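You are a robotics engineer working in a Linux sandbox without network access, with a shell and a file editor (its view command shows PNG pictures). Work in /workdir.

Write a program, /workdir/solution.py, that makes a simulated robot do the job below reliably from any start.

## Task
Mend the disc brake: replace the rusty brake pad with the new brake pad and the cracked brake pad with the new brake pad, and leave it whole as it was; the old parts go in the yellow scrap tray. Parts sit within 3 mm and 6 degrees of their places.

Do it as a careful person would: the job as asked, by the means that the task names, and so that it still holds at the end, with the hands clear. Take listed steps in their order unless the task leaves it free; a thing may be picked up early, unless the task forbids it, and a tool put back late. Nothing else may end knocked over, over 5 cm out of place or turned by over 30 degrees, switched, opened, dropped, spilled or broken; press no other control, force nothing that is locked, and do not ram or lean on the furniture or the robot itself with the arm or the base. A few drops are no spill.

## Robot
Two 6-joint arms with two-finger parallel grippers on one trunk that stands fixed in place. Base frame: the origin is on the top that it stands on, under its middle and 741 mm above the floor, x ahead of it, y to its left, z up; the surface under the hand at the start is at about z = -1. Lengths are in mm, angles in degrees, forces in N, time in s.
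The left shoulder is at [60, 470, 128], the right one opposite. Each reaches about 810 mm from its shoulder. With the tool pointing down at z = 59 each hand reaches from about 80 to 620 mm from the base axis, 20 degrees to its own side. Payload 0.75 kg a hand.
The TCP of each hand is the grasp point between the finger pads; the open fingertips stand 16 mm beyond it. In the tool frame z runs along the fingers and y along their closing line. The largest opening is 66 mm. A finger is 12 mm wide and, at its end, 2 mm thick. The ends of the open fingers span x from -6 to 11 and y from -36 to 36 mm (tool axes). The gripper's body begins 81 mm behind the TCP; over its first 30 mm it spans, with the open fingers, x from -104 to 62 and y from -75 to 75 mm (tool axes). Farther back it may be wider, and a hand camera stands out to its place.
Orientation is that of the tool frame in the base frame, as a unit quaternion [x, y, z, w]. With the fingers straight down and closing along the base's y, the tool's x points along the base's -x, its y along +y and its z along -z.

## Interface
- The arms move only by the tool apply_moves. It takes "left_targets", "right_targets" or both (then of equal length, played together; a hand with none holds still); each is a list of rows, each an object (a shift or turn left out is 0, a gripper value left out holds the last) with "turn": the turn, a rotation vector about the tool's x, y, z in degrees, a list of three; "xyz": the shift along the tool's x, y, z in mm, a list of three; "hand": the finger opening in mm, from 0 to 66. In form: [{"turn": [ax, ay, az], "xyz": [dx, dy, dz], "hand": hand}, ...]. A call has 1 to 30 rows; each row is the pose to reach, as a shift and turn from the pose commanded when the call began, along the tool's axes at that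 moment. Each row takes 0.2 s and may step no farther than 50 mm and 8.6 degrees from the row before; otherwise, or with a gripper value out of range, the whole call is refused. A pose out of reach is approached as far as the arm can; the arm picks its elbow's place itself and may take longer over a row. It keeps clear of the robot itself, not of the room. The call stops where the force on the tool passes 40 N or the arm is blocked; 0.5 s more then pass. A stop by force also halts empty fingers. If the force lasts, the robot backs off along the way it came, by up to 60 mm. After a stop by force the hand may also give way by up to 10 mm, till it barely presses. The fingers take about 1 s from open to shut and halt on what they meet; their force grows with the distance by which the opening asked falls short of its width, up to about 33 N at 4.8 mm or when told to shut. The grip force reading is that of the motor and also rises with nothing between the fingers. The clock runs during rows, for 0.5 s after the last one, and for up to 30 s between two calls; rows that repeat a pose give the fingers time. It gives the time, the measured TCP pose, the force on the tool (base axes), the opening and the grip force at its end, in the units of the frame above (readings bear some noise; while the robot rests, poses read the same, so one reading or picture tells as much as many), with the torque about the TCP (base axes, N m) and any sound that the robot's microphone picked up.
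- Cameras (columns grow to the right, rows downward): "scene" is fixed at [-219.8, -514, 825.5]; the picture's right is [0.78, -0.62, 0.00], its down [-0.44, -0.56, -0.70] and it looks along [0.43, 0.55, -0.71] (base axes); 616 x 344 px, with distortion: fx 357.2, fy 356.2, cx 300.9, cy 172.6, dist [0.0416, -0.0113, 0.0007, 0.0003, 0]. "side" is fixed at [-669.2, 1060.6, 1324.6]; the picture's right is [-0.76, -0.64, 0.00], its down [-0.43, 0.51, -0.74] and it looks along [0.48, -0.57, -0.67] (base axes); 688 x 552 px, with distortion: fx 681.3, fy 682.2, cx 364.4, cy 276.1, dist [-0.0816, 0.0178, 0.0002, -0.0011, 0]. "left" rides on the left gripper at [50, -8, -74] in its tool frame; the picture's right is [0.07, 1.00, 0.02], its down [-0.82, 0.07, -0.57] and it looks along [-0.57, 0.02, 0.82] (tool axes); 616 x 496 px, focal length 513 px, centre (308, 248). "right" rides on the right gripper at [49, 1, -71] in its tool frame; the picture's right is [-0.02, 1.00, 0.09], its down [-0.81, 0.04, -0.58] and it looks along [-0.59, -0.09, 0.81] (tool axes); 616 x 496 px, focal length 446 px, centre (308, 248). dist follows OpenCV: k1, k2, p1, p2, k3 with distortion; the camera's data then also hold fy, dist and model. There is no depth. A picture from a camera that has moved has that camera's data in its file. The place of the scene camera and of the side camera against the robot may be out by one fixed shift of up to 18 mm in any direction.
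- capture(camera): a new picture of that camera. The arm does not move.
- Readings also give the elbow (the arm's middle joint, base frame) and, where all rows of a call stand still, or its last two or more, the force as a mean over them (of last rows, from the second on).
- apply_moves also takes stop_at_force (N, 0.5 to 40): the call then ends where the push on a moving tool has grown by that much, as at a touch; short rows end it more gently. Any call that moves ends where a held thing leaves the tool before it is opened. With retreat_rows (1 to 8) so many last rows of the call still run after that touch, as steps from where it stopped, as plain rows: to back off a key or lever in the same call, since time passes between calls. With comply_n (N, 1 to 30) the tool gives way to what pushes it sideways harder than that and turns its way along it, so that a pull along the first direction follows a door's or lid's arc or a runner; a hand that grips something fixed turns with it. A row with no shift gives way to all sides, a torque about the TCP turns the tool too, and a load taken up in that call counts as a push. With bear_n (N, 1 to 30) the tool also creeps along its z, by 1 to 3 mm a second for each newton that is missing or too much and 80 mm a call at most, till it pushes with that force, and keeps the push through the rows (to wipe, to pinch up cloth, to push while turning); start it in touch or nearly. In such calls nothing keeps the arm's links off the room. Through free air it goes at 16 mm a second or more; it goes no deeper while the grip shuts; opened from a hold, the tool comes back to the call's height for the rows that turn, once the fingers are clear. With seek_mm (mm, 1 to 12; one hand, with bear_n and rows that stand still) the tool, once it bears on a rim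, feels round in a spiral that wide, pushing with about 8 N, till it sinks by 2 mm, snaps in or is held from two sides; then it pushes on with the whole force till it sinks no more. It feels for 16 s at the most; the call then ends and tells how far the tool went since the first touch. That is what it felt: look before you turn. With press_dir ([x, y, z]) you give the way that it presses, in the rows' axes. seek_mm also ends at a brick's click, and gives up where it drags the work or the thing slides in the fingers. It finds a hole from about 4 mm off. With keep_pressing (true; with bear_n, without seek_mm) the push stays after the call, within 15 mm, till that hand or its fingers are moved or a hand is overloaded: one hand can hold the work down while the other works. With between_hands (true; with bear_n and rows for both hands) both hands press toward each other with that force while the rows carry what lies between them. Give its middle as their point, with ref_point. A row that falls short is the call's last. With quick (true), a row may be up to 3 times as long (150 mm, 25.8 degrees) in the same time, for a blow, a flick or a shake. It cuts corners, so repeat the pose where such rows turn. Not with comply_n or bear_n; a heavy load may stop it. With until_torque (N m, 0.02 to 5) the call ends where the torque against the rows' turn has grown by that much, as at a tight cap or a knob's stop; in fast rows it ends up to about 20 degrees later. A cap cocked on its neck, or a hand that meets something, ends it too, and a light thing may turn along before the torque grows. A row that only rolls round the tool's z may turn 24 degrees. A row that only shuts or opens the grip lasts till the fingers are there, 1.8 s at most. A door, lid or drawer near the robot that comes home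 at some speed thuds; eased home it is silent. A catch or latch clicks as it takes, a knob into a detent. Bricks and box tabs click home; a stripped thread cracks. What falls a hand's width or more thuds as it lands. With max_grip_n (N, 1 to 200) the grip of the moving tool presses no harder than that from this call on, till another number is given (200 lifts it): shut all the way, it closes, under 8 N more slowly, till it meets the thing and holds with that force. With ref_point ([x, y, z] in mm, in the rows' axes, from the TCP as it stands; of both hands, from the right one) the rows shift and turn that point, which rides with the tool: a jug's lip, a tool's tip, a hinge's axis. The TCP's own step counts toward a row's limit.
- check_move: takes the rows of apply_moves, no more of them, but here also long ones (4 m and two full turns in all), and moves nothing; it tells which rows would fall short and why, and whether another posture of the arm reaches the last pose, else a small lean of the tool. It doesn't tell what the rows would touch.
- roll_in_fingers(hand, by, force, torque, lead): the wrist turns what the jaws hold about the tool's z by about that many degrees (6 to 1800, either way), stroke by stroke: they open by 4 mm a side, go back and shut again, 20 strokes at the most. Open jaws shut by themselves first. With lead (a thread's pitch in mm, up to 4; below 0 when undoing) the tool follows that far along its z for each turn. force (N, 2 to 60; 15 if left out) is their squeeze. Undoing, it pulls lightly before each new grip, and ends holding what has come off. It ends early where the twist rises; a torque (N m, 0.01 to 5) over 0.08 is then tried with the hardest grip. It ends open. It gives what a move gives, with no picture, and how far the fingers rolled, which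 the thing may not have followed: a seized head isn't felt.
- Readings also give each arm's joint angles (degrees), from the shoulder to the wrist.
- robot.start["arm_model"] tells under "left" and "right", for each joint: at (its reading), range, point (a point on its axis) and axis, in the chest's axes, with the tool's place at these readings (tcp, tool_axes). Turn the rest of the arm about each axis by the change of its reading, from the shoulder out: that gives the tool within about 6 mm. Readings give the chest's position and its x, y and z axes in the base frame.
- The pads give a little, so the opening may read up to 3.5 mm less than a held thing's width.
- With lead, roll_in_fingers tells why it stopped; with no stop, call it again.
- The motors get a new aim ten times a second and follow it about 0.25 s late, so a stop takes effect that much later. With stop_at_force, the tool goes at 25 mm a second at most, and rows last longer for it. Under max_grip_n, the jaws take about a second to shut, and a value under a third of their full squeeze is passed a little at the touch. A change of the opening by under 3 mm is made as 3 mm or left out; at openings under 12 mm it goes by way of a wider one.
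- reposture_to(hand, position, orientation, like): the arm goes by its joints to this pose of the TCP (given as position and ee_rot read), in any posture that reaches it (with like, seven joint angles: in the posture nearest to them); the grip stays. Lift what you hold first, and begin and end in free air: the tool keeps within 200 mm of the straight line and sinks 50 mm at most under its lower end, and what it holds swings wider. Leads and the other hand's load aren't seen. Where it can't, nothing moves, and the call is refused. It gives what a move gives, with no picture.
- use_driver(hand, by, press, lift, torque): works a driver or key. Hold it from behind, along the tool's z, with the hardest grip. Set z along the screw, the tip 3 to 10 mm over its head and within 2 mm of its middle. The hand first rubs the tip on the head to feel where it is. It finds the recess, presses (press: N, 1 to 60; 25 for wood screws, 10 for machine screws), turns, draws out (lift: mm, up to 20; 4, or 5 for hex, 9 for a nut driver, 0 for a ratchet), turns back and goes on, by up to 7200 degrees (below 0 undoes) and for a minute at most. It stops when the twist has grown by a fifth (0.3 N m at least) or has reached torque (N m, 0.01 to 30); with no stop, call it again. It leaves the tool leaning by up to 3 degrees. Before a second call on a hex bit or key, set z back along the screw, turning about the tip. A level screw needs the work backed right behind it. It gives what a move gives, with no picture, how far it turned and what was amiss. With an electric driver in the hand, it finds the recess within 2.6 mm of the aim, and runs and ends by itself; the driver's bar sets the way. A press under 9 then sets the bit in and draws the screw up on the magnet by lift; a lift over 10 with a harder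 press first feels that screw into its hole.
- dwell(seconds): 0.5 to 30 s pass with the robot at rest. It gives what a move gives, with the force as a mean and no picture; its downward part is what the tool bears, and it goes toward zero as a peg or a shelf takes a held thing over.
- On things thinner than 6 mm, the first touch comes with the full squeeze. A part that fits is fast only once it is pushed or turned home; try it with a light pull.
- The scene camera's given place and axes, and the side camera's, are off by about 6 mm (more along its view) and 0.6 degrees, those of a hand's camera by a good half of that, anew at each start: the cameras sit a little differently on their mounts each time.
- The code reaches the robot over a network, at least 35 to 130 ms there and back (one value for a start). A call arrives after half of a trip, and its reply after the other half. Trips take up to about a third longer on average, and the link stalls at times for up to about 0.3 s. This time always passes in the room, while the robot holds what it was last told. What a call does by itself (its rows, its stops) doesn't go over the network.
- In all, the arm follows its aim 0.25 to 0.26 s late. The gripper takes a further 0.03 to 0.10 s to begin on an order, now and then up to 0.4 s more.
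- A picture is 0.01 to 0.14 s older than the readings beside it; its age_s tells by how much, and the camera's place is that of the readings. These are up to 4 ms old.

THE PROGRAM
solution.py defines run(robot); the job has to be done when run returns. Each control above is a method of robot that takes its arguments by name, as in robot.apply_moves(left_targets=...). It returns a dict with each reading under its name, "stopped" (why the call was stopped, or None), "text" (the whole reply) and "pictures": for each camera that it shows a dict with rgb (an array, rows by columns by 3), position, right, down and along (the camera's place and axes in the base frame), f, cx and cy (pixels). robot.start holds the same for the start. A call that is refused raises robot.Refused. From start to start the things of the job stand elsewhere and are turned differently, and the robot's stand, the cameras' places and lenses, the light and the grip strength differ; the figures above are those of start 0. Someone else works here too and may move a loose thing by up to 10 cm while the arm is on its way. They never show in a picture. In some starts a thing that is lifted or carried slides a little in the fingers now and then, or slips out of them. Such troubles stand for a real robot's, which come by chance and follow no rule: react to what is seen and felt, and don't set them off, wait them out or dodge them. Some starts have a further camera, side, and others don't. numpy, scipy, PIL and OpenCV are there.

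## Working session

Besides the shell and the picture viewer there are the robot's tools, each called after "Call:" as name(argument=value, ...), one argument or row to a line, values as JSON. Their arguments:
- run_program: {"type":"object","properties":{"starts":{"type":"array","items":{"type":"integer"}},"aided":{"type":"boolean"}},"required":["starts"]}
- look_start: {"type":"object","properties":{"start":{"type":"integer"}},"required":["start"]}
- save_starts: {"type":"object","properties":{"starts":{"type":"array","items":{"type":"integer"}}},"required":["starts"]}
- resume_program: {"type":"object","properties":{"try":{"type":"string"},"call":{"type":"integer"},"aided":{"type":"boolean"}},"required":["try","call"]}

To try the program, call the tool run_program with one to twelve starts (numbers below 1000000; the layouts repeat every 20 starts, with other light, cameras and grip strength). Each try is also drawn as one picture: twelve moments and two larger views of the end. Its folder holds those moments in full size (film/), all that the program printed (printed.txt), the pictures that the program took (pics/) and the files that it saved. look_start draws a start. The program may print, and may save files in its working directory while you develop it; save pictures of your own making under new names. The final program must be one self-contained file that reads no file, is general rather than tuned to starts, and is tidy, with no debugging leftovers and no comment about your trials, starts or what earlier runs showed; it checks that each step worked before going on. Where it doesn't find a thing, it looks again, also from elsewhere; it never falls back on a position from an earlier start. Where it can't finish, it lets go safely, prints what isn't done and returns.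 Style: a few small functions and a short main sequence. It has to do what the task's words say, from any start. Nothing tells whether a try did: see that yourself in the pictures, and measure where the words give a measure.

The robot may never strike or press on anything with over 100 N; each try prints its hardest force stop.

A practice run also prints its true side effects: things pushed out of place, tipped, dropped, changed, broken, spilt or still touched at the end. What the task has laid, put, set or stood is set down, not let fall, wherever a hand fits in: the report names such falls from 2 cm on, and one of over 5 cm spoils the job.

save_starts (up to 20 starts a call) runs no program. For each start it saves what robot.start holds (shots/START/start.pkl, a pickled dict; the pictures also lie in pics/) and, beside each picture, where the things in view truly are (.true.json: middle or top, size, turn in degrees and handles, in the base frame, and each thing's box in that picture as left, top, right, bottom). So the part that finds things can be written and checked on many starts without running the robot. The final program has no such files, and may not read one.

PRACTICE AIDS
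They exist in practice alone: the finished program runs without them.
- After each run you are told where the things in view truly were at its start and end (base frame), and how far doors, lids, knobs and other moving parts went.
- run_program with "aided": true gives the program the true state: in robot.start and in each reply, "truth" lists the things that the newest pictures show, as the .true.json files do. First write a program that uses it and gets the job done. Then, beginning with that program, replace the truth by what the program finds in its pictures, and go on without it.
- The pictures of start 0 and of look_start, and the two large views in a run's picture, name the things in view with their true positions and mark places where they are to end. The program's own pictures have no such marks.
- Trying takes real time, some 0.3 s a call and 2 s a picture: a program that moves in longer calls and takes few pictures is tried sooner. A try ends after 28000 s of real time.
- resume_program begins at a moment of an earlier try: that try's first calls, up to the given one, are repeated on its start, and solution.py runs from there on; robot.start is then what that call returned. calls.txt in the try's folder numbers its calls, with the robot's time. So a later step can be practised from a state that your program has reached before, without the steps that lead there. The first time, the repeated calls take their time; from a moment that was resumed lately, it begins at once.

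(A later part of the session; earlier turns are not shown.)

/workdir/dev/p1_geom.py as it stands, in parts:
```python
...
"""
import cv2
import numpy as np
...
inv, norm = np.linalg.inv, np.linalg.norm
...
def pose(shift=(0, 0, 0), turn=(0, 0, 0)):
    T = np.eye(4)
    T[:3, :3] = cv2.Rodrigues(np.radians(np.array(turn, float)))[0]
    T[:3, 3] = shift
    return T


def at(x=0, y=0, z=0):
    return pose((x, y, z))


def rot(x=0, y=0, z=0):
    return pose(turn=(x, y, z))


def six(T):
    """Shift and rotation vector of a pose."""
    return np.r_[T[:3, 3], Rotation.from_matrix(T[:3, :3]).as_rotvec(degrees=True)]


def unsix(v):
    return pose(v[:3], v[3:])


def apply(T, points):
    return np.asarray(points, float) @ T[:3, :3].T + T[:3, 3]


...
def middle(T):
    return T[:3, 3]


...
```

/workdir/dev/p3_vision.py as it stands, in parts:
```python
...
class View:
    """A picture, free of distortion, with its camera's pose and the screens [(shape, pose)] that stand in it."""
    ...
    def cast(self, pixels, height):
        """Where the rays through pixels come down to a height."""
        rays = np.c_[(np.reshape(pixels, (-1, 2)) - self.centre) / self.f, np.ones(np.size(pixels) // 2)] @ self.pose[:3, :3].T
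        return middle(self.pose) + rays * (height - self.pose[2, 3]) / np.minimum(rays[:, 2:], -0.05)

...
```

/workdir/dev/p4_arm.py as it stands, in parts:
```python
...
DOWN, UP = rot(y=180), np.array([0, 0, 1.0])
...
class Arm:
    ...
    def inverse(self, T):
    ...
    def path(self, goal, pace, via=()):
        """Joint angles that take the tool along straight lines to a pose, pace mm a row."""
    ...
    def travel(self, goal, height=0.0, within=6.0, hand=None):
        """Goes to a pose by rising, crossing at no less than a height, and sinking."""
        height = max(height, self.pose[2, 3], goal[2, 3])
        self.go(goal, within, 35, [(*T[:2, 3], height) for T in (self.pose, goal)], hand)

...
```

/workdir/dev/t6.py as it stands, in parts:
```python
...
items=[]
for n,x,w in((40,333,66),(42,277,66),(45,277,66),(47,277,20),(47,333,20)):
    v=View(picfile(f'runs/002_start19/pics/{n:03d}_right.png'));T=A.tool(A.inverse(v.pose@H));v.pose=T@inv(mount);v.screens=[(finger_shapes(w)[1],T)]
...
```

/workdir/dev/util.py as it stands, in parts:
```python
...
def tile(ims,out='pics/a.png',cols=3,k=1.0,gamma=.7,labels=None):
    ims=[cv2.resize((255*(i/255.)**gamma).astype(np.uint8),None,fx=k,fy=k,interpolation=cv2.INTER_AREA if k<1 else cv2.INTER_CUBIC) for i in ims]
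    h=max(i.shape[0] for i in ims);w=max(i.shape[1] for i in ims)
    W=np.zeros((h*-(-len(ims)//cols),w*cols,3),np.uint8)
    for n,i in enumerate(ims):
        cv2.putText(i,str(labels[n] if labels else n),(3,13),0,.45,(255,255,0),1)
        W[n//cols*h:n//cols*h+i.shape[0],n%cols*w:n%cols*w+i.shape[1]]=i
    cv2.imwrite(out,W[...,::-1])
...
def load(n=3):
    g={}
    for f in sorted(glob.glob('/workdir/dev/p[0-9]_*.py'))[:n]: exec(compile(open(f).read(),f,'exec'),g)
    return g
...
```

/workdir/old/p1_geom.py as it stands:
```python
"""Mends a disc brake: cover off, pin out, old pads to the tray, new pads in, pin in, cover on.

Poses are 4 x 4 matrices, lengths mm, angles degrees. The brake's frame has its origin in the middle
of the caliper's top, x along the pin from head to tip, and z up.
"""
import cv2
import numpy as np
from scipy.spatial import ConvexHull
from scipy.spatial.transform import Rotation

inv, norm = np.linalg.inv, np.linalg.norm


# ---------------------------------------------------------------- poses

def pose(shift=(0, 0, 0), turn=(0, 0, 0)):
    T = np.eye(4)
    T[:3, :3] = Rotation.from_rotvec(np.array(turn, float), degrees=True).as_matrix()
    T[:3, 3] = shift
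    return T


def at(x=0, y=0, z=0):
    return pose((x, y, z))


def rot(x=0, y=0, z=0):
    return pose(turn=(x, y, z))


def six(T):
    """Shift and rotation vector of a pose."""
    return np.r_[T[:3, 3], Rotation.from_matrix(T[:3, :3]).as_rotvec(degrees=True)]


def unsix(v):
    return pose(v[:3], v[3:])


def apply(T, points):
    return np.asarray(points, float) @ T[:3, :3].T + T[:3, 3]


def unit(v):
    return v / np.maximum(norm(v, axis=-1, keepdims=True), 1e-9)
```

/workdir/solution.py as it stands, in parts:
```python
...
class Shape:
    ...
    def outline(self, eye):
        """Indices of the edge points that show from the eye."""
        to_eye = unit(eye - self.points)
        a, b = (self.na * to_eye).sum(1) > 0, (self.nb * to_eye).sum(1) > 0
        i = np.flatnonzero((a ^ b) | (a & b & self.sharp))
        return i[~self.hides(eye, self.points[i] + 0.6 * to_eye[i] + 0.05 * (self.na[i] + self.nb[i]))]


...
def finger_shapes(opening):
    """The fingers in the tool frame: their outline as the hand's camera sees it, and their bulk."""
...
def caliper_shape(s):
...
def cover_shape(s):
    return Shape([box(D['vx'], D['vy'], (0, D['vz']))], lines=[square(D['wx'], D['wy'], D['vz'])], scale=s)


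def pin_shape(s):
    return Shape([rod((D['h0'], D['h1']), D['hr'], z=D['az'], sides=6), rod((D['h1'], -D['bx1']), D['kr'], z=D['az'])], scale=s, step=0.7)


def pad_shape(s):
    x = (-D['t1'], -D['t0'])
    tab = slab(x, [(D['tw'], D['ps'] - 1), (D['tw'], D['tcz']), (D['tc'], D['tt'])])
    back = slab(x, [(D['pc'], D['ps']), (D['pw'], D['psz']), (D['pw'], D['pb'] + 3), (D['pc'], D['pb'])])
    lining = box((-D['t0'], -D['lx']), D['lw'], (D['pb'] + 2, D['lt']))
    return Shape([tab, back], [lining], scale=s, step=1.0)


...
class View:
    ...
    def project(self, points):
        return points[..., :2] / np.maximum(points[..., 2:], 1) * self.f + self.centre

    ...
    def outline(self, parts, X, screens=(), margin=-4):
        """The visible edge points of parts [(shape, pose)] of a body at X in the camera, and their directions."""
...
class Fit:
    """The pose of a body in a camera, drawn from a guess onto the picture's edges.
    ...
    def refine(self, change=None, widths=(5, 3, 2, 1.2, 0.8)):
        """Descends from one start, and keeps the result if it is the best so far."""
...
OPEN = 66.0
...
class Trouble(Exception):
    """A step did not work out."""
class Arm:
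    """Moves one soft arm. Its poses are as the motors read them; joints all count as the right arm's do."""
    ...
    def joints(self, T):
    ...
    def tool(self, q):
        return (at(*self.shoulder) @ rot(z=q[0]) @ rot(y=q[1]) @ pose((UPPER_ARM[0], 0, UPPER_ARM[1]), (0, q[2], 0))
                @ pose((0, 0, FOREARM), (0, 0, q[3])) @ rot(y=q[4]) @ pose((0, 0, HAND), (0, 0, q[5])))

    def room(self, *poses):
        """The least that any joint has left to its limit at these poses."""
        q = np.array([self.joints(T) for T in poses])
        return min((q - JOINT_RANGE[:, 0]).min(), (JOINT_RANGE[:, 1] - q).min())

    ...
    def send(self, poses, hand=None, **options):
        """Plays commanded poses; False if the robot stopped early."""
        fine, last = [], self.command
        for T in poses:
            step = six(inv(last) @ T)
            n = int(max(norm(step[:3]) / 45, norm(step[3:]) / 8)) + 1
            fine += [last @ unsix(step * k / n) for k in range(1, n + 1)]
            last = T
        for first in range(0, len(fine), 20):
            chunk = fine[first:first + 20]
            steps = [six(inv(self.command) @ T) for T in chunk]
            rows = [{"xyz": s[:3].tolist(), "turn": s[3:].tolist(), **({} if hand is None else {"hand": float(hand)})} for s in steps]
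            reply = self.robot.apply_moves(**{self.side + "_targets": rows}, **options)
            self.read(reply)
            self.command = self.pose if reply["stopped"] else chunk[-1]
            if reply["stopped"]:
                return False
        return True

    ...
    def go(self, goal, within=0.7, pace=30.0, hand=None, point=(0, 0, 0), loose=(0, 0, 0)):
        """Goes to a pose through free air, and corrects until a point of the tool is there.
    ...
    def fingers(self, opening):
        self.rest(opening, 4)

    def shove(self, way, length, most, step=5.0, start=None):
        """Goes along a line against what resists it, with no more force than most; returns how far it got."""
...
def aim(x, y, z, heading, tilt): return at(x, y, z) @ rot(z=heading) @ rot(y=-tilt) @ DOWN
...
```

View /workdir/pics/a.png

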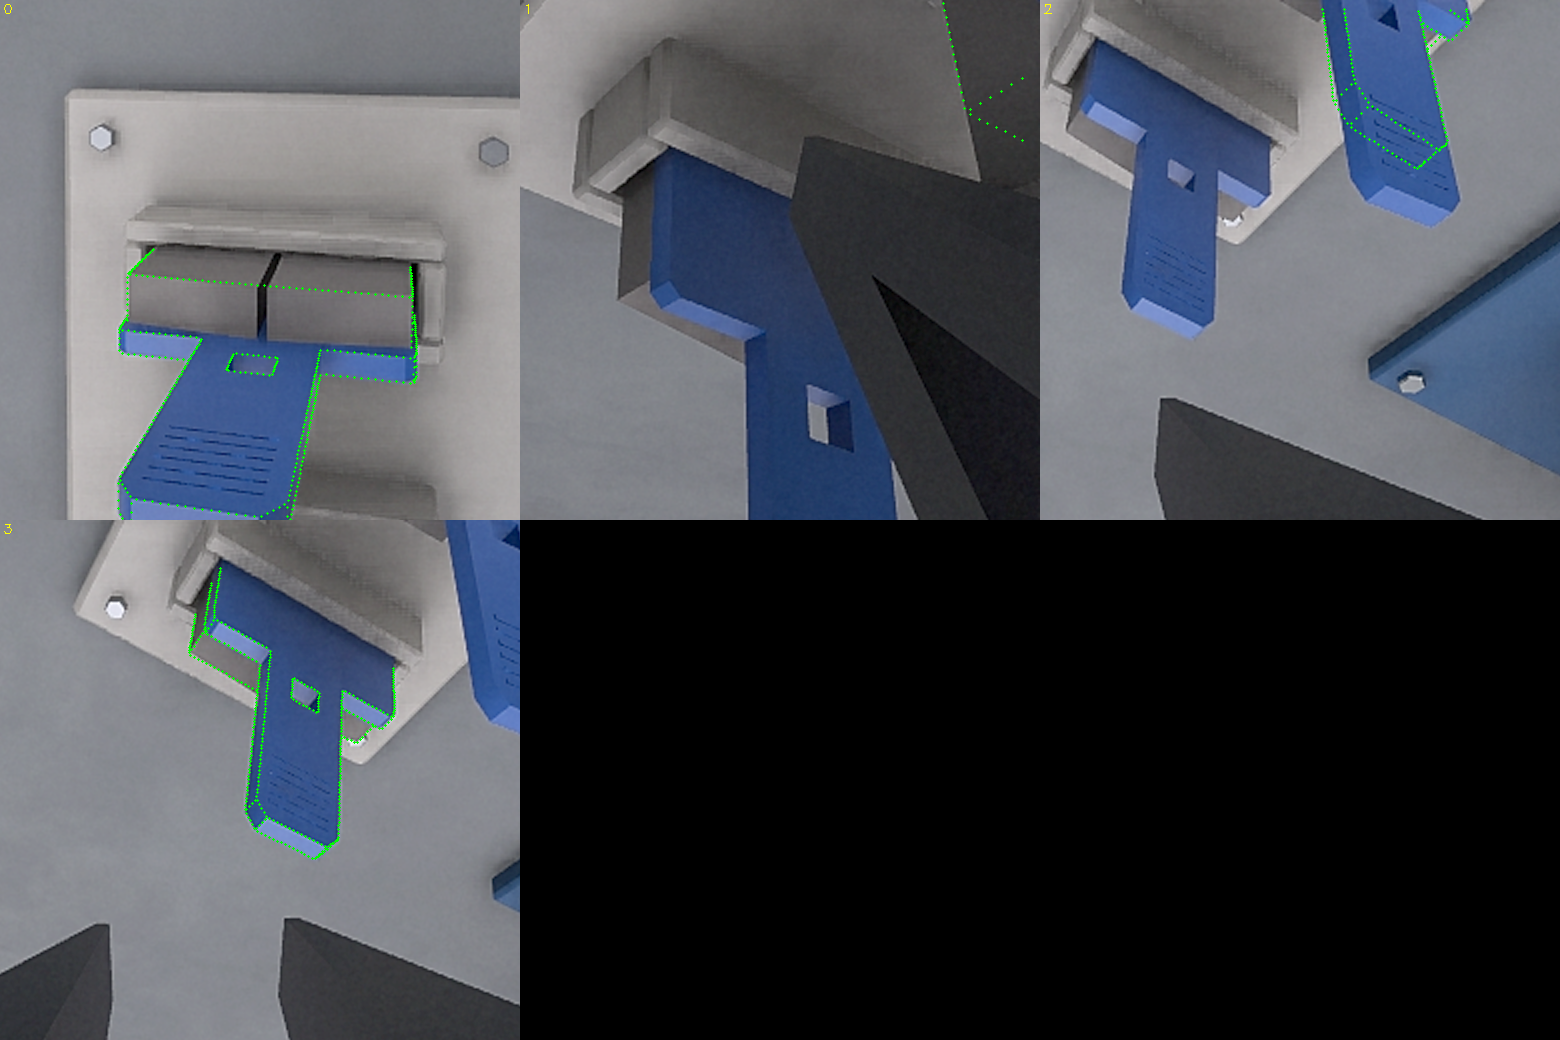

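```bash
cd /workdir && sed -i 's/(42,277,66),(45,277,66),(47,277,20),/(42,333,66),(45,333,66),/; s/^s=.971/s=.971;D.update(ps=-2.3,pc=25,psz=-4.3,lt=-3.3,hz=9.5)/' dev/t6.py && python3 dev/t6.py && cp pics/a.png pics/b.png && cat > dev/p5_find.py <<'E'
# ---------------------------------------------------------------- colours

# least and most hue (degrees), saturation, and brightness against the bench
RED, BLUE = ((-50, 25), (0.45, 1), (0.3, 9)), ((195, 260), (0.35, 1), (0.3, 9))
YELLOW, BRASS = ((35, 70), (0.55, 1), (0.4, 9)), ((30, 70), (0.3, 1), (0.3, 9))
RUST, DARK = ((0, 40), (0.3, 1), (0.1, 9)), ((-60, 300), (0, 0.35), (0, 0.62))


def coloured(view, colour):
    """The mask of a colour in a view, whose greyish parts give the white balance."""
    rgb = cv2.GaussianBlur(view.rgb.astype(np.float32), (0, 0), 1.0) + 1
    grey = rgb[(rgb.min(2) > 0.7 * rgb.max(2)) & (rgb.max(2) >= np.percentile(rgb.max(2), 55))]
    hsv = cv2.cvtColor(rgb / (np.median(grey, axis=0) if len(grey) else 120), cv2.COLOR_RGB2HSV)
    hsv[..., 0] = (hsv[..., 0] + 60) % 360 - 60
    return cv2.inRange(hsv, *np.array(colour, np.float32).T.copy())


def blobs(view, colour, height, width):
    """The outlines of patches of a colour that are roughly so wide at a height, likeliest first."""
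    found = []
    for contour in cv2.findContours(coloured(view, colour), cv2.RETR_EXTERNAL, cv2.CHAIN_APPROX_NONE)[0]:
        points = view.cast(contour, height)
        size = np.sqrt(cv2.contourArea(points[:, :2].astype(np.float32))) / width
        if 0.3 < size < 2.5 and (abs(points.mean(0)[:2] - (300, 0)) < (330, 620)).all():
            found.append((abs(np.log(size)), points))
    return [points for _, points in sorted(found, key=lambda f: f[0])]


E
cat > dev/t7.py <<'E'
import sys,time,json;sys.path.insert(0,'dev')
from util import *
G=load(5);globals().update(G)
ims=[]
for st in range(20):
    th={}
    for f in glob.glob(f'shots/{st}/pics/*.true.json'):
        for t in json.load(open(f))['things']: th.setdefault(t['name'],{})[tuple(t.get('centre',t.get('top')))]=t
    S=pickle.load(open(f'shots/{st}/start.pkl','rb'))
    for cam in('scene','side'):
        v=View(S['pictures'][cam]);out=[]
        for n,c,h,w in(('pad cover',RED,105,100),('scrap tray',YELLOW,25,165),('new brake pad',BLUE,50,55)):
            tr=np.array(list(th[n]))[:,:2];out.append([int(norm(tr-b.mean(0)[:2],axis=1).min()) for b in blobs(v,c,h,w)])
        print(st,cam,*out)
E
python3 dev/t7.py
```

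```text
40 0.7136258660508084 433 [-1.56  0.74  1.82  0.64  0.58 -0.66]
42 0.8668341708542714 398 [ 0.19  2.36  0.47 -0.6  -0.39 -0.39]
45 0.6981818181818182 275 [ 0.43  0.83  2.14 -0.43 -0.08 -0.57]
47 0.766109785202864 419 [ 0.58  0.57 -0.05  0.28 -1.3  -0.19]
pw=27.30(±0.09), ps=-1.26(±0.37), pc=25.39(±0.15), psz=-3.21(±0.41), lw=26.44(±0.10), lt=-5.38(±0.40), lx=5.59(±0.08), hw=3.94(±0.07), hz=8.61(±0.35)
0.8263888888888888 [-1.74  0.84  0.67  0.44  0.02 -0.51]
0.9037974683544304 [ 0.02  1.36  1.12  0.53 -0.59 -0.63]
0.8065693430656934 [ 0.77  1.18  0.99 -0.16 -0.29 -0.48]
0.8870192307692307 [ 0.58  0.61 -0.91 -0.1  -0.52 -0.45]
0 scene [9] [6] [29, 508, 581, 647]
0 side [29, 771, 561] [21] [753, 45, 44, 636, 555]
1 scene [18] [15] [12, 439, 367, 525, 678, 10]
1 side [9] [6] [15, 654, 273, 416, 341, 506]
2 scene [22] [23] [40, 510, 41, 433, 595]
2 side [9] [22] [468, 538, 602, 6, 6]
3 scene [14] [42] [5, 784, 6, 626, 552, 487]
3 side [6] [3] [22, 23, 238]
4 scene [20] [30] [7, 376, 442, 511, 7]
4 side [16] [23] [503, 1, 450, 385, 538, 5, 228, 391]
5 scene [19] [9] [11, 11, 506, 577, 444]
5 side [0, 274] [1, 439] [472, 528, 588, 3, 2]
6 scene [7] [10] [760, 576, 6, 5, 505, 328, 449]
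6 side [12, 563] [14] [726, 583, 507, 445, 14, 14, 332]
7 scene [8] [7] [560, 29, 503, 625, 26]
7 side [11] [13] [556, 496, 613, 13, 13]
8 scene [39, 540, 241] [23] [755, 506, 32, 426, 601, 32, 245]
8 side [33, 523] [16] [731, 15, 16, 515, 433, 610, 279]
9 scene [17] [42] [18, 19, 645, 584]
9 side [28] [28] [23, 20, 559, 627, 500]
10 scene [3, 618] [13] [817, 580, 652, 518, 14, 15, 311]
10 side [16, 613] [16] [808, 31, 29, 643, 579, 521]
11 scene [13] [17] [23, 515, 428, 596]
11 side [30] [20] [399, 195, 594, 488, 398, 14, 15]
12 scene [6] [3] [436, 2, 1, 754, 213, 469]
12 side [21] [33] [12, 12, 419, 492, 359, 610]
13 scene [9, 275] [3] [429, 467, 505, 183, 6, 7, 246]
13 side [12, 477] [24] [5, 6, 654, 411, 452, 534]
14 scene [27, 527] [19] [22, 755, 421]
14 side [13, 184] [14] [9, 425, 492, 857, 571, 227]
15 scene [5, 539] [13] [37, 338, 494, 435]
15 side [10, 464] [61, 81] [643, 398, 492, 331, 5, 5, 295, 380]
16 scene [21, 279] [68] [6, 483, 546]
16 side [44] [9] [19, 27, 442, 369, 538, 260, 409]
17 scene [6] [12] [21, 24, 249]
17 side [4, 568] [3] [4, 576]
18 scene [9, 620] [7] [8, 538, 602, 488]
18 side [41] [18, 452] [122, 568, 621, 12, 15, 321, 190]
19 scene [9, 188] [8] [29, 424, 510, 551, 231]
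19 side [11] [10] [13, 12, 226]
```

View /workdir/pics/b.png

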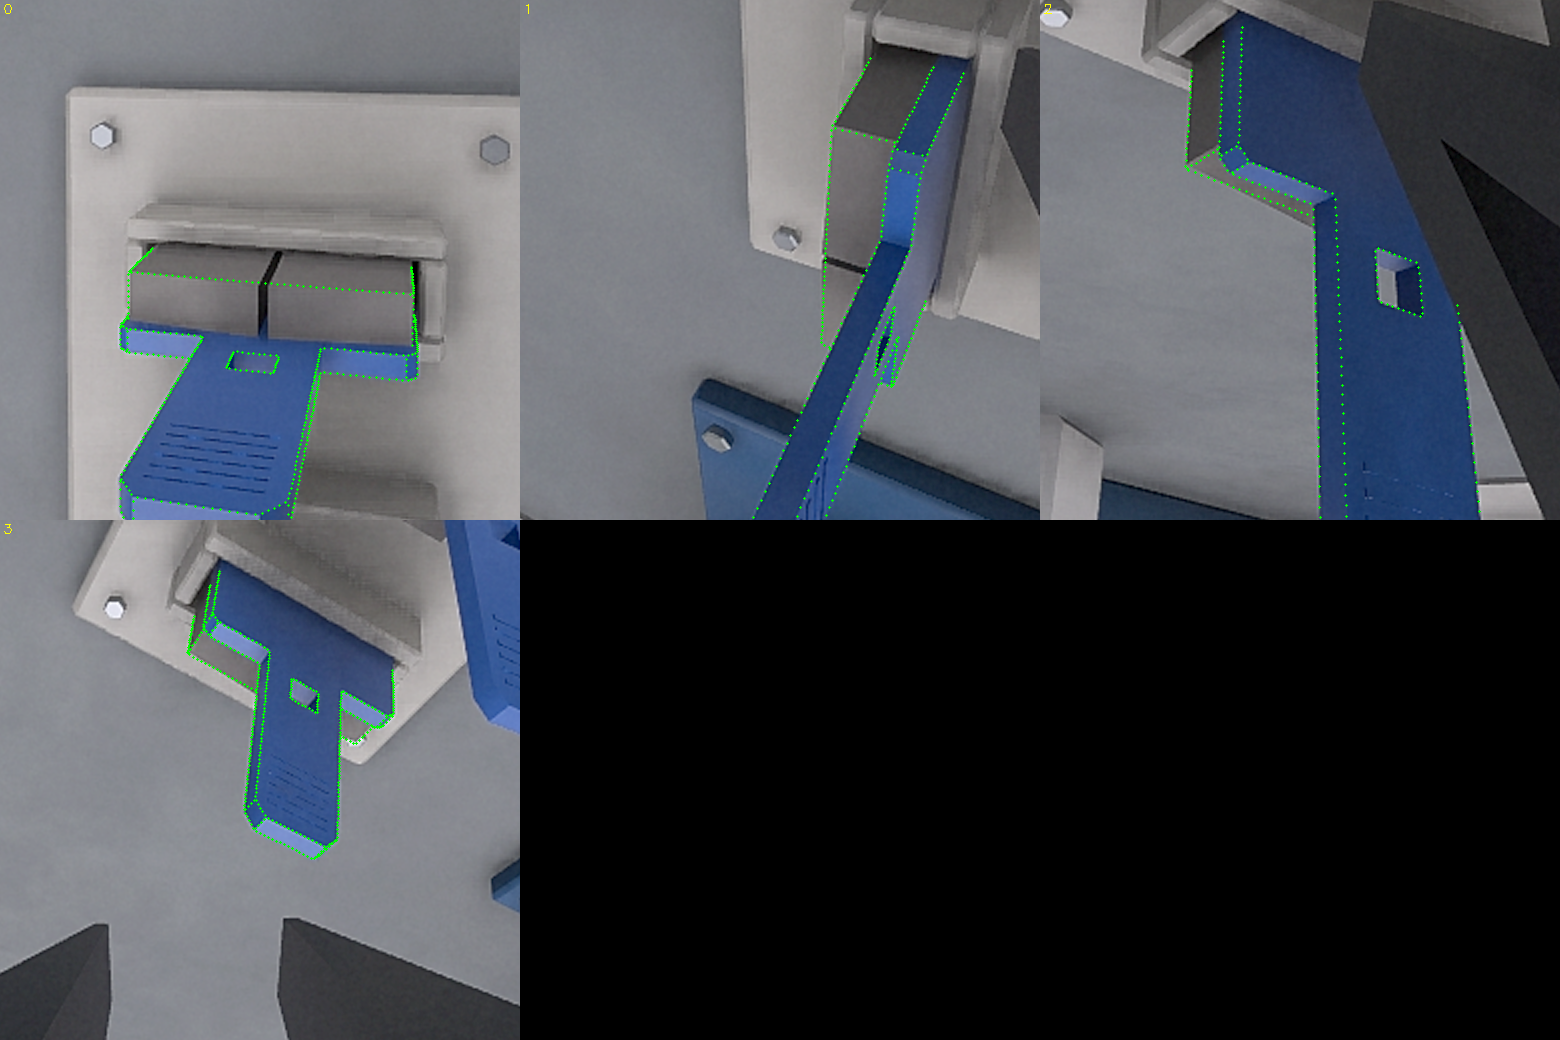

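```bash
cd /workdir && cat > dev/p6_hand.py <<'E'
# ---------------------------------------------------------------- hands and parts

class Hand(Arm):
    """An arm with its camera, whose place on the gripper is measured from the fingers' outline."""

    def __init__(self, robot, side):
        super().__init__(robot, side)
        view = View(robot.start["pictures"][side])
        fit = best_fit([view], [(finger_shapes(self.opening)[0], at())], [self.pose], (2, 2, 4, 0.25, 0.25, 0.25), view.pose)
        self.bracket, self.camera = inv(self.pose) @ view.pose, inv(fit.pose) @ view.pose

    def view(self):
        time.sleep(0.3)
        view = View(self.robot.capture(camera=self.side)["pictures"][self.side])
        self.q = self.inverse(view.pose @ inv(self.bracket))
        return self.mounted(view)

    def mounted(self, view):
        view.pose, view.screens = self.pose @ self.camera, [self.screen()]
        return view

    def screen(self):
        return finger_shapes(self.opening)[1], self.pose

    def bearing(self, point):
        return bearing(point - self.shoulder)

    def look(self, point, distance, dip, heading=None, roll=0.0, height=0.0):
        """Goes to view a point from a heading and dip, or from as near to that dip as the arm can."""
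        heading = self.bearing(point) if heading is None else heading
        lens = rot(z=roll) @ at(z=-distance) @ rot(y=25) @ at(*-middle(self.camera))
        poses = [aim(*point, heading, 90 - dip + change) @ lens for change in sorted(range(-20, 50, 4), key=abs)]
        self.travel(max(poses, key=lambda T: min(self.room(T), 2)), height, 12, OPEN)
        return self.view()


class Part:
    """A part of the brake. Its frame is the brake's while it sits in the front seat."""

    def __init__(self, name, shape, colour, seat, way, depth, grips, rests):
        self.name, self.shape, self.colour, self.seat = name, shape, colour, seat
        self.way, self.depth = np.array(way, float), depth  # how it comes out of its seat
        self.grips, self.rests = grips, rests  # (tool pose, width); the ways it can lie
        self.pose, self.seated, self.held = None, False, None

    def centre(self, T=None):
        return apply(self.pose if T is None else T, (self.shape.corners.min(0) + self.shape.corners.max(0)) / 2)

    def lying(self, point, turn):
        """Its pose when it rests on a point, turned so."""
        return at(*(point - np.r_[self.centre(turn)[:2], apply(turn, self.shape.corners)[:, 2].min()])) @ turn


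def make_cover(s):
    grips = [(at(z=26 * s) @ aim(0, 0, 0, heading, tilt) @ PINCH, 47.2 * s) for tilt in (25, 35) for heading in (90, -90)]
    return Part("pad cover", cover_shape(s), DARK, at(), UP, 55 * s, grips, [at()])


def make_pin(s):
    grips = [(at(-52 * s, 0, 9.5 * s) @ rot(x=30) @ aim(0, 0, -1.5, 0, 0) @ PINCH, 16.6 * s)]
    return Part("pad pin", pin_shape(s), BRASS, at(), (-1, 0, 0), 73.5 * s, grips, [rot(x=-30)])


def make_pad(s, name, colour, turn, tilts):
    grips = [(at(-17.5 * s, 0, 41 * s) @ aim(0, 0, 0, heading, tilt) @ PINCH, 4.5 * s) for tilt in tilts for heading in (90, -90)]
    return Part(name, pad_shape(s), colour, rot(z=turn), UP, 40.5 * s, grips, [at()])


PINCH = at(-3.6, 0, -12)


E
cat > dev/p7_job.py <<'E'
# ---------------------------------------------------------------- the job

class Job:
    def __init__(self, robot):
        self.robot, self.left, self.right = robot, Hand(robot, "left"), Hand(robot, "right")
        self.overviews = [View(p) for name, p in robot.start["pictures"].items() if name in ("scene", "side")]
        self.build(at(), 1.0)

    def build(self, brake, s):
        """Sets up the whole brake at a pose and scale."""
        self.brake, self.scale, self.table, self.caliper = brake, s, brake[2, 3] - 136 * s, caliper_shape(s)
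        self.cover, self.pin = make_cover(s), make_pin(s)
        self.old = [make_pad(s, "rusty pad", RUST, 0, (35,)), make_pad(s, "cracked pad", DARK, 180, (35,))]
        self.new = [make_pad(s, "new rear pad", BLUE, 180, (25, 35)), make_pad(s, "new front pad", BLUE, 0, (25, 35))]
        for part in (self.cover, self.pin, *self.old):
            part.pose, part.seated = brake @ part.seat, True

    def assembly(self, but=None):
        """The caliper and what sits in it, as (shape, pose)."""
        parts = (self.cover, self.pin, *self.old, *self.new)
        return [(self.caliper, self.brake)] + [(p.shape, p.pose) for p in parts if p.seated and p is not but]

    def spots(self, colour, height, width):
        """Where the fixed cameras show a colour."""
        return [points.mean(0) for view in self.overviews for points in blobs(view, colour, height, width)]

    def find_brake(self):
        for spot in [*self.spots(RED, 105, 100)[:2], *[np.array([260, y, 105]) for y in (-30, -130, 70)]]:
            view = self.right.look(spot, 290, 50)
            for points in blobs(view, RED, 115, 100)[:2]:
                guesses = [at(*points.mean(0)[:2], 132) @ rot(z=yaw) for yaw in range(-42, 43, 12)]
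                fit = best_fit([view], self.assembly(), guesses, (12, 12, 12, 3, 3, 4), starts=6)
                if fit.share > 0.55 and fit.count > 400:
                    return fit.pose
        raise Trouble("the brake was not found")

    def survey(self):
        """Looks at the brake from several sides, and solves for its pose and size and for each arm's errors."""
        rough, hands, sights = self.find_brake(), (self.right, self.left), []
        rough = at(*middle(rough)) @ rot(z=bearing(rough[:, 0]))
        for k, hand in enumerate(hands):
            home, guess = hand.pose, rough
            for distance, dip, swing, roll in ((270, 40, 0, 0), (200, 35, 25, 0), (210, 60, 0, 75), (210, 60, 0, -75), (200, 25, -25, 0)):
                view = hand.look(middle(rough), distance, dip, hand.bearing(middle(rough)) + swing, roll)
                fit = best_fit([view], self.assembly(), [guess], (9, 9, 9, 3, 3, 3), hand.pose, tries=14, starts=5)
                if fit.share > 0.55 and fit.count > 400:
                    sights.append((k, hand.q, inv(fit.pose) @ view.pose))
                    guess = fit.pose
            if hand is self.right:
                hand.travel(home, within=20)
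        if np.bincount([k for k, *_ in sights], minlength=2).min() < 3:
            raise Trouble("the brake was not seen well enough")
        spread = np.r_[np.tile((1.2, 1.2, 1.2, 3, 3, 3, 0.7, 0.7, 0.7, 0.3, 0.3, 0.3), 2), 30, 30, 30, 10, 0.04]

        def misses(x):
            v = x * spread
            for hand, errors in zip(hands, v[:24].reshape(2, 12)):
                hand.offsets, hand.trim = errors[:6], unsix(errors[6:])
            brake = rough @ pose(v[24:27], (0, 0, v[27]))
            steps = [six(inv(brake @ at(*middle(C) * v[28]) @ C) @ hands[k].tool(q) @ hands[k].camera) for k, q, C in sights]
            return np.r_[(np.array(steps) / (0.7, 0.7, 0.7, 0.15, 0.15, 0.15)).ravel(), x]

        x = least_squares(misses, np.zeros(29), loss="soft_l1", f_scale=2).x
        r = misses(x)
        v = x * spread
        print('survey', v, 'rms', np.sqrt((r[:-29].reshape(-1, 6) ** 2).mean(1))) #D
        self.build(rough @ pose(v[24:27], (0, 0, v[27])), 1 + v[28])
        print('brake', six(self.brake), 's %.4f' % self.scale, 'table', self.table) #D

    def anchor(self, hand, view, screens=()):
        """Corrects a hand's pose, and its view's, by the brake in that view."""
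        fit = Fit([view], self.assembly(), at(), (1.5, 1.5, 1.5, 0.4, 0.4, 0.4), hand.pose, screens).refine(widths=(7, 5, 3, 2, 1.2, 0.8))
        if fit.share > 0.45 and fit.count > 150:
            hand.trim = hand.trim @ inv(hand.pose) @ inv(fit.pose) @ hand.pose
        tell('anchor', fit) #D
        return hand.mounted(view)

    def free_spots(self):
        """Two places on the bench, near the right arm, with nothing round them."""
        centre = np.r_[self.right.shoulder[:2] + (350, 70), self.table]
        view = self.right.look(centre, 420, 75, height=self.table + 280)
        edges = norm(np.gradient(cv2.GaussianBlur(view.smooth, (0, 0), 1.5), axis=(0, 1)), axis=(0, 3)) > 2.5
        edges[[0, -1]] = edges[:, [0, -1]] = True
        clutter = view.cast(np.argwhere(edges | (coloured(view, DARK) > 0))[::7, ::-1], self.table)
        grid = centre + np.array([(x, y, 0) for x in range(-90, 91, 15) for y in range(-90, 181, 15)])
        free, spots = np.array([min(norm(clutter - point, axis=1).min(), 100) for point in grid]), []
        for _ in range(2):
            spots.append(grid[(free - 0.1 * norm(grid - centre, axis=1)).argmax()])
            print('spot', spots[-1], free.max()) #D
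            free = np.minimum(free, norm(grid - spots[-1], axis=1) - 40)
        return spots

    def find(self, hand, part, spots):
        """Finds a loose part near one of some spots, and measures it from close by."""
        for spot in spots:
            view = hand.look(spot, 260, 65, height=self.table + 200)
            guesses = []
            for rest in part.rests:
                height = part.centre(part.lying(UP * self.table, rest))[2]
                for points in sorted(blobs(view, part.colour, height, {'pad pin': 15}.get(part.name, 45)), key=lambda p: norm(p.mean(0) - spot))[:1]:
                    guesses += [part.lying(np.r_[points.mean(0)[:2], self.table + 3], rot(z=yaw) @ rest) for yaw in range(0, 360, 12)]
            if not guesses:
                continue
            if part is self.pin:
                guesses = [at(*(part.centre(T) - apply(T, (-52, 0, 9.5)))) @ T for T in guesses]
            fit = best_fit([view], [(part.shape, at())], guesses, (9, 9, 4, 1.5, 1.5, 5), tries=1, starts=8)
            if fit.share > 0.55:
                view = hand.look(part.centre(fit.pose), 185, 55)
                fit = best_fit([view], [(part.shape, at())], [fit.pose], (3, 3, 3, 1.5, 1.5, 2))
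                if fit.share > 0.55:
                    part.pose = fit.pose
                    return
        raise Trouble(f"the {part.name} was not found")

    def out(self, part, distance):
        """The pose of a part that far out of its seat."""
        return self.brake @ at(*part.way * distance) @ part.seat

    def grasp(self, hand, part, *later):
        """Grips a part in a way that also reaches its later poses."""
        grip, width = max(part.grips, key=lambda g: min(hand.room(*[T @ g[0] for T in (part.pose, *later)]), 6))
        goal = part.pose @ grip
        print('grasp', part.name, 'room', hand.room(*[T @ grip for T in (part.pose, *later)]), hand.joints(goal)) #D
        hand.travel(at(z=30) @ goal, within=2, hand=min(width + 22, OPEN))
        hand.go(goal, 0.8, 12)
        hand.fingers(0)
        print('  off', six(inv(goal) @ hand.pose), 'opening', hand.opening, width) #D
        if abs(hand.opening - width + 1.2) > 2.6:
            raise Trouble(f"the {part.name} was missed")
        part.held = at(*middle(inv(hand.pose) @ goal) * (1, 0, 1)) @ inv(grip)

    def pull(self, hand, part):
        """Takes a part out of its seat."""
        self.anchor(hand, hand.look(apply(self.brake, (0, 0, 20)), 190, 45, height=self.table + 230))
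        self.grasp(hand, part, self.out(part, part.depth + 25))
        hand.shove(self.brake[:3, :3] @ part.way, part.depth + 12, 36)
        part.seated = False
        hand.go(at(z=15) @ hand.pose, 6)

    def let_go(self, hand, part, opening=None, back=None):
        part.pose, part.held = hand.pose @ part.held, None
        hand.fingers(opening or min(hand.opening + 20, OPEN))
        hand.go(at(z=35) @ hand.pose if back is None else back, 8, 12)

    def put(self, hand, part, spot):
        """Sets a part down on the bench."""
        grip = part.rests[0] @ inv(part.held)
        goal = part.lying(spot, rot(z=hand.bearing(spot) - bearing(-grip[:, 0])) @ part.rests[0]) @ inv(part.held)
        hand.travel(at(z=15) @ goal, within=2)
        hand.shove(-UP, hand.pose[2, 3] - goal[2, 3] + 4, 2)
        self.let_go(hand, part)

    def find_tray(self):
        """The pose of the tray's floor."""
        hand = self.left
        for spot in [*self.spots(YELLOW, 25, 165)[:2], *[np.array([x, 250, 25]) for x in (250, 130, 350)]]:
            for _ in range(3):
                found = blobs(hand.look(spot, 380, 75, height=self.table + 300), YELLOW, self.table + 32, 165)
                if not found:
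                    break
                centre, size, yaw = cv2.minAreaRect(found[0][:, :2].astype(np.float32))
                print('tray', centre, size, yaw) #D
                if norm(spot[:2] - centre) < 25 and min(size) > 110:
                    return at(*centre, self.table + 4) @ rot(z=yaw)
                spot = np.r_[centre, spot[2]]
        raise Trouble("the scrap tray was not found")

    def scrap(self, part, side):
        """Lays a pad down in one half of the tray."""
        hand = self.left
        tray = self.find_tray()
        tray = max((tray @ rot(z=yaw) for yaw in range(0, 360, 90)), key=lambda T: T[0, 0])
        self.pull(hand, part)
        goals = []
        for yaw in (0, 180):
            for face in (0, 180):
                turn = rot(z=bearing(tray[:, 0]) + yaw) @ rot(y=45) @ rot(z=face)
                goals.append(part.lying(apply(tray @ at(y=36 * side) @ rot(z=yaw), (-16, 0, 0)), turn) @ inv(part.held))
        goal = max(goals, key=lambda T: min(hand.room(T), 25) + 40 * T[0, 2])
        print('scrap', [(round(hand.room(T)), T[:3, 2]) for T in goals], hand.joints(goal)) #D
        hand.travel(at(z=90) @ goal)
        hand.go(at(z=8) @ goal, 2)
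        hand.shove(-UP, 10, 2)
        self.let_go(hand, part, 50, at(z=15) @ hand.pose @ at(z=-45))

    def sight(self, part, point):
        """Measures the part in the right hand against the brake, from two sides with the left camera."""
        hand, eye, yaw = self.right, self.left, bearing(self.brake[:, 0])
        guess = hand.pose @ part.held
        headings = sorted((yaw - 100, yaw - 48), key=lambda heading: abs(heading - bearing(eye.pose[:, 2])))
        views = [self.anchor(eye, eye.look(point, 230, 18, heading), [hand.screen(), (part.shape, guess)]) for heading in headings]
        fit = best_fit(views, [(part.shape, at())], [guess], (3, 2, 3, 1.5, 4, 1.5), hand.pose @ inv(PINCH), [hand.screen(), *self.assembly()])
        if fit.share < 0.45:
            raise Trouble(f"the {part.name} is not seen in the hand")
        part.held = inv(hand.pose) @ fit.pose
        print('  sight', six(inv(self.brake) @ fit.pose @ inv(part.seat))) #D

    def install(self, part, spots):
        hand, way = self.right, self.brake[:3, :3] @ part.way
        self.find(hand, part, spots)
        self.grasp(hand, part, self.out(part, 0), self.out(part, part.depth + 25))
        hand.go(at(z=35) @ hand.pose, 8, 10)
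        hand.travel(self.out(part, part.depth + 25) @ inv(part.held), within=3)
        mouth = (part.centre(self.out(part, part.depth)) + middle(self.brake)) / 2 + 15 * UP
        nose = part.centre(at()) - part.way * np.ptp(part.shape.corners @ part.way) / 2
        self.sight(part, mouth)
        for attempt in range(4):
            for k in range(2):
                hand.go(self.out(part, part.depth + 5) @ inv(part.held), 0.5 if k else 1, 10, point=apply(part.held, nose), loose=way)
                if not k:
                    self.sight(part, mouth)
            line = self.out(part, part.depth) @ inv(part.held)
            if hand.shove(-way, 10, 4, 4, line) > 6:
                break
        else:
            raise Trouble(f"the {part.name} does not go in")
        hand.shove(-way, part.depth + 4, 32, 5, line)
        self.sight(part, mouth)
        self.let_go(hand, part)
        part.pose, part.seated = self.out(part, 0), True


def main(robot):
    job = Job(robot)
    job.survey()
    spots = job.free_spots()
    for part, spot in zip((job.cover, job.pin), spots):
        job.pull(job.right, part)
        job.put(job.right, part, spot)
    for part, side in zip(job.old, (1, -1)):
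        job.scrap(part, side)
    rack = [p for p in job.spots(BLUE, 50, 55) if apply(inv(job.brake), p)[1] < -160 and norm(p - job.right.shoulder) < 520]
    for part in job.new:
        job.install(part, sorted(rack, key=lambda p: -p[0]))
    for part in (job.pin, job.cover):
        job.install(part, [part.centre()])


E
sed -i 's/^import cv2/import time\n\nimport cv2/' dev/p1_geom.py
cat > dev/dbg.py <<'E'

import pickle, traceback
np.set_printoptions(precision=2, suppress=True, linewidth=190)
LOG, FITS = [], []
class Spy:
    def __init__(s, robot): s.r = robot; s.start = robot.start; s.Refused = robot.Refused; s.n = 0; s.last = robot.start
    def __getattr__(s, name):
        def call(**kw):
            r = getattr(s.r, name)(**kw); s.n += 1
            if 'time_s' in r: s.last = r
            e = {k: v for k, v in r.items() if k not in ('pictures', 'text')}
            extra = {k: v for k, v in e.items() if v and not k.startswith(('left', 'right', 'chest', 'time', 'truth', 'taken'))}
            if extra: print('  !! call', s.n, extra)
            if name == 'apply_moves' and 'short' in r['text']: print('  !! call', s.n, r['text'][:400].replace('\n', ' | '))
            LOG.append(dict(n=s.n, name=name, kw=kw, r=e, text=r.get('text')))
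            return r
        return call
def tell(what, fit):
    print(SPY.n, what, fit.change * fit.spread, 'share %.2f' % fit.share, fit.count)
    for v in fit.views:
        P, _ = v.outline(fit.parts, fit.pose, fit.screens)
        FITS.append(dict(n=getattr(v, 'n', 0), at=SPY.n, what=what, px=v.project(apply(fit.pose, P)).astype(np.float32), share=fit.share, X=fit.pose, cam=v.pose))
_best_fit, _view = best_fit, Hand.view
def best_fit(*a, **k):
    fit = _best_fit(*a, **k); tell(traceback.extract_stack()[-2].name, fit); return fit
def _v(self):
    v = _view(self); v.n = SPY.n; return v
Hand.view = _v
def run(robot):
    global SPY
    SPY = Spy(robot); t = time.process_time()
    try: main(SPY)
    except Exception: print(traceback.format_exc())
    print('END calls', SPY.n, 'time', SPY.last['time_s'], 'cpu', round(time.process_time() - t))
    pickle.dump((LOG, FITS), open('log.pkl', 'wb'))
    print(' ' * 3000)
E
cat > dev/build.sh <<'E'
cd /workdir; cat dev/p[1-9]_*.py dev/dbg.py > solution.py; python3 -m py_compile solution.py && wc -l solution.py
E
cat > dev/fits.py <<'E'
import sys;sys.path.insert(0,'dev')
from util import *
# fits.py run cols scale [what or picture numbers...]   (scale>1.4: crops round the fit)
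d=glob.glob(f'runs/{int(sys.argv[1]):03d}_*')[0];k=float(sys.argv[3]);sel=sys.argv[4:]
L,F=pickle.load(open(d+'/log.pkl','rb'));ims=[];lab=[]
for f in F:
    if not f['n'] or (sel and f['what'] not in sel and str(f['n']) not in sel):continue
    im=cv2.imread(glob.glob(f"{d}/pics/{f['n']:03d}_*.png")[0])[...,::-1]
    im=cv2.resize(im,None,fx=k,fy=k,interpolation=cv2.INTER_AREA if k<1 else cv2.INTER_CUBIC).copy()
    px=(f['px']+.5)*k-.5
    for u,v in px: cv2.circle(im,(int(round(u)),int(round(v))),0,(0,255,0),-1)
    if k>1.4 and len(px):
        c=np.clip(px.mean(0),200,np.array(im.shape[1::-1])-200).astype(int);im=im[c[1]-200:c[1]+200,c[0]-200:c[0]+200]
    ims.append(im);lab.append(f"{f['n']} {f['what']} {f['share']:.2f}")
tile(ims,cols=int(sys.argv[2]),labels=lab)
E
bash dev/build.sh; python3 - <<'E'
import sys;sys.path.insert(0,'/workdir/dev')
from util import *
globals().update(load(7))
for st in range(20):
    class Rb: start=pickle.load(open(f'/workdir/shots/{st}/start.pkl','rb'))
    o=[]
    for side in('left','right'):
        A=Arm(Rb,side);v=View(Rb.start['pictures'][side]);f=best_fit([v],[(finger_shapes(A.opening)[0],at())],[A.pose],(2,2,4,.25,.25,.25),v.pose);o+=[(f.change*f.spread)[:3].round(1),round(f.share,2),round(v.f),round(v.grain,1)]
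    print(st,*o)
E
```

```text
887 solution.py
0 [ 1.2 -2.  -0.6] 0.99 513 1.2 [-1.4  3.8 -4.1] 1.0 446 1.2
1 [ 3.1  3.6 -1.5] 0.98 478 0.9 [1.9 1.3 0.6] 0.99 454 1.1
2 [ 1.8 -1.9  1.4] 1.0 429 1.1 [ 0.4 -0.8  2.9] 0.99 498 1.0
3 [ 1.7  4.  -2.6] 0.99 413 1.2 [-0.7  1.4 -9.8] 0.99 495 1.0
4 [ 1.8  0.3 -4.3] 0.99 445 1.3 [ 0.7 -0.2  4. ] 1.0 514 1.5
5 [ 0.4 -3.3  0.3] 0.99 440 1.0 [ 1.9 -1.5 -0.6] 1.0 480 0.9
6 [ 2.2 -0.3 -1.9] 1.0 465 1.0 [ 2.1  2.8 -0.4] 1.0 490 1.4
7 [ 2.7  1.2 -4.6] 1.0 426 1.1 [ 0.3  1.9 -0.2] 1.0 445 1.5
8 [ 4.2  3.4 -0.9] 0.99 495 1.1 [-0.8  2.7 -1.9] 0.99 512 1.2
9 [ 0.6 -0.5  1.5] 1.0 442 1.0 [-2.8  2.2 -1.8] 1.0 434 0.9
10 [ 0.8  0.2 -5.4] 0.98 425 1.5 [ 0.1  2.  -5.6] 1.0 473 0.9
11 [ 2.  -0.7 -5.2] 1.0 460 1.1 [-0.5 -0.8 -5.8] 1.0 458 1.1
12 [ 0.7  0.7 -0.4] 1.0 450 1.0 [2.7 0.2 7.5] 1.0 428 0.9
13 [ 2.8  0.4 -3.6] 0.98 466 1.1 [ 2.1  1.9 -2.5] 0.98 466 1.2
14 [ 1.5  1.2 -6.4] 0.98 456 1.0 [  1.4   4.9 -13.2] 1.0 455 1.4
15 [ 2.  -1.9 -8.3] 0.99 494 1.0 [ 2.3 -1.5 -0.5] 0.99 480 1.0
16 [-0.3  1.   1.6] 1.0 510 1.6 [ 3.  -0.2  7.2] 1.0 470 0.9
17 [ 1.1  2.5 -4.8] 0.99 412 1.3 [-0.6  2.  -2.8] 1.0 483 1.5
18 [ 4.7 -1.6  2.1] 1.0 451 1.5 [ 0.3 -2.7 -7.4] 1.0 440 1.1
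19 [ 1.8  0.1 -1.3] 0.98 481 1.1 [ 0.8  0.  -0.5] 1.0 443 1.2
```

Call:
run_program(
  starts=[7],
  aided=true,
)

```text
start 7: the program ran to its end; ended at 93 s after 55 calls; force stops 0; side effects: none; picture: runs/008_start7/film.png
truly, at the start (base frame, mm): new brake pad middle [160.0, -284.0, 54.0], turned -92.0 degrees; new brake pad middle [218.0, -286.0, 54.0], turned -92.0 degrees; pad pin middle [209.0, -26.0, 145.0], turned -92.0 degrees; pad cover middle [220.0, -26.0, 152.0], turned -92.0 degrees; rusty brake pad middle [207.0, -26.0, 142.0], turned -92.0 degrees; cracked brake pad middle [232.0, -27.0, 142.0], turned 88.0 degrees; yellow scrap tray top [205.0, 268.0, 3.0], turned -84.0 degrees; scrap tray middle [205.0, 268.0, 16.0], turned -84.0 degrees; leaflet middle [589.0, 263.0, 127.0], turned -87.0 degrees; brake cleaner can middle [674.0, 579.0, 99.0], turned -115.0 degrees
truly, at the end (base frame, mm): new brake pad middle [160.0, -284.0, 54.0], turned -92.0 degrees; new brake pad middle [218.0, -286.0, 54.0], turned -92.0 degrees; pad pin middle [209.0, -26.0, 145.0], turned -92.0 degrees; pad cover middle [401.0, -409.0, 16.0], turned -140.0 degrees; rusty brake pad middle [207.0, -26.0, 142.0], turned -92.0 degrees; cracked brake pad middle [232.0, -27.0, 142.0], turned 88.0 degrees; yellow scrap tray top [205.0, 268.0, 3.0], turned -84.0 degrees; scrap tray middle [205.0, 268.0, 16.0], turned -84.0 degrees; leaflet middle [589.0, 263.0, 127.0], turned -87.0 degrees; hydraulic fluid bottle middle [672.0, -98.0, 104.0], turned -101.0 degrees
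```

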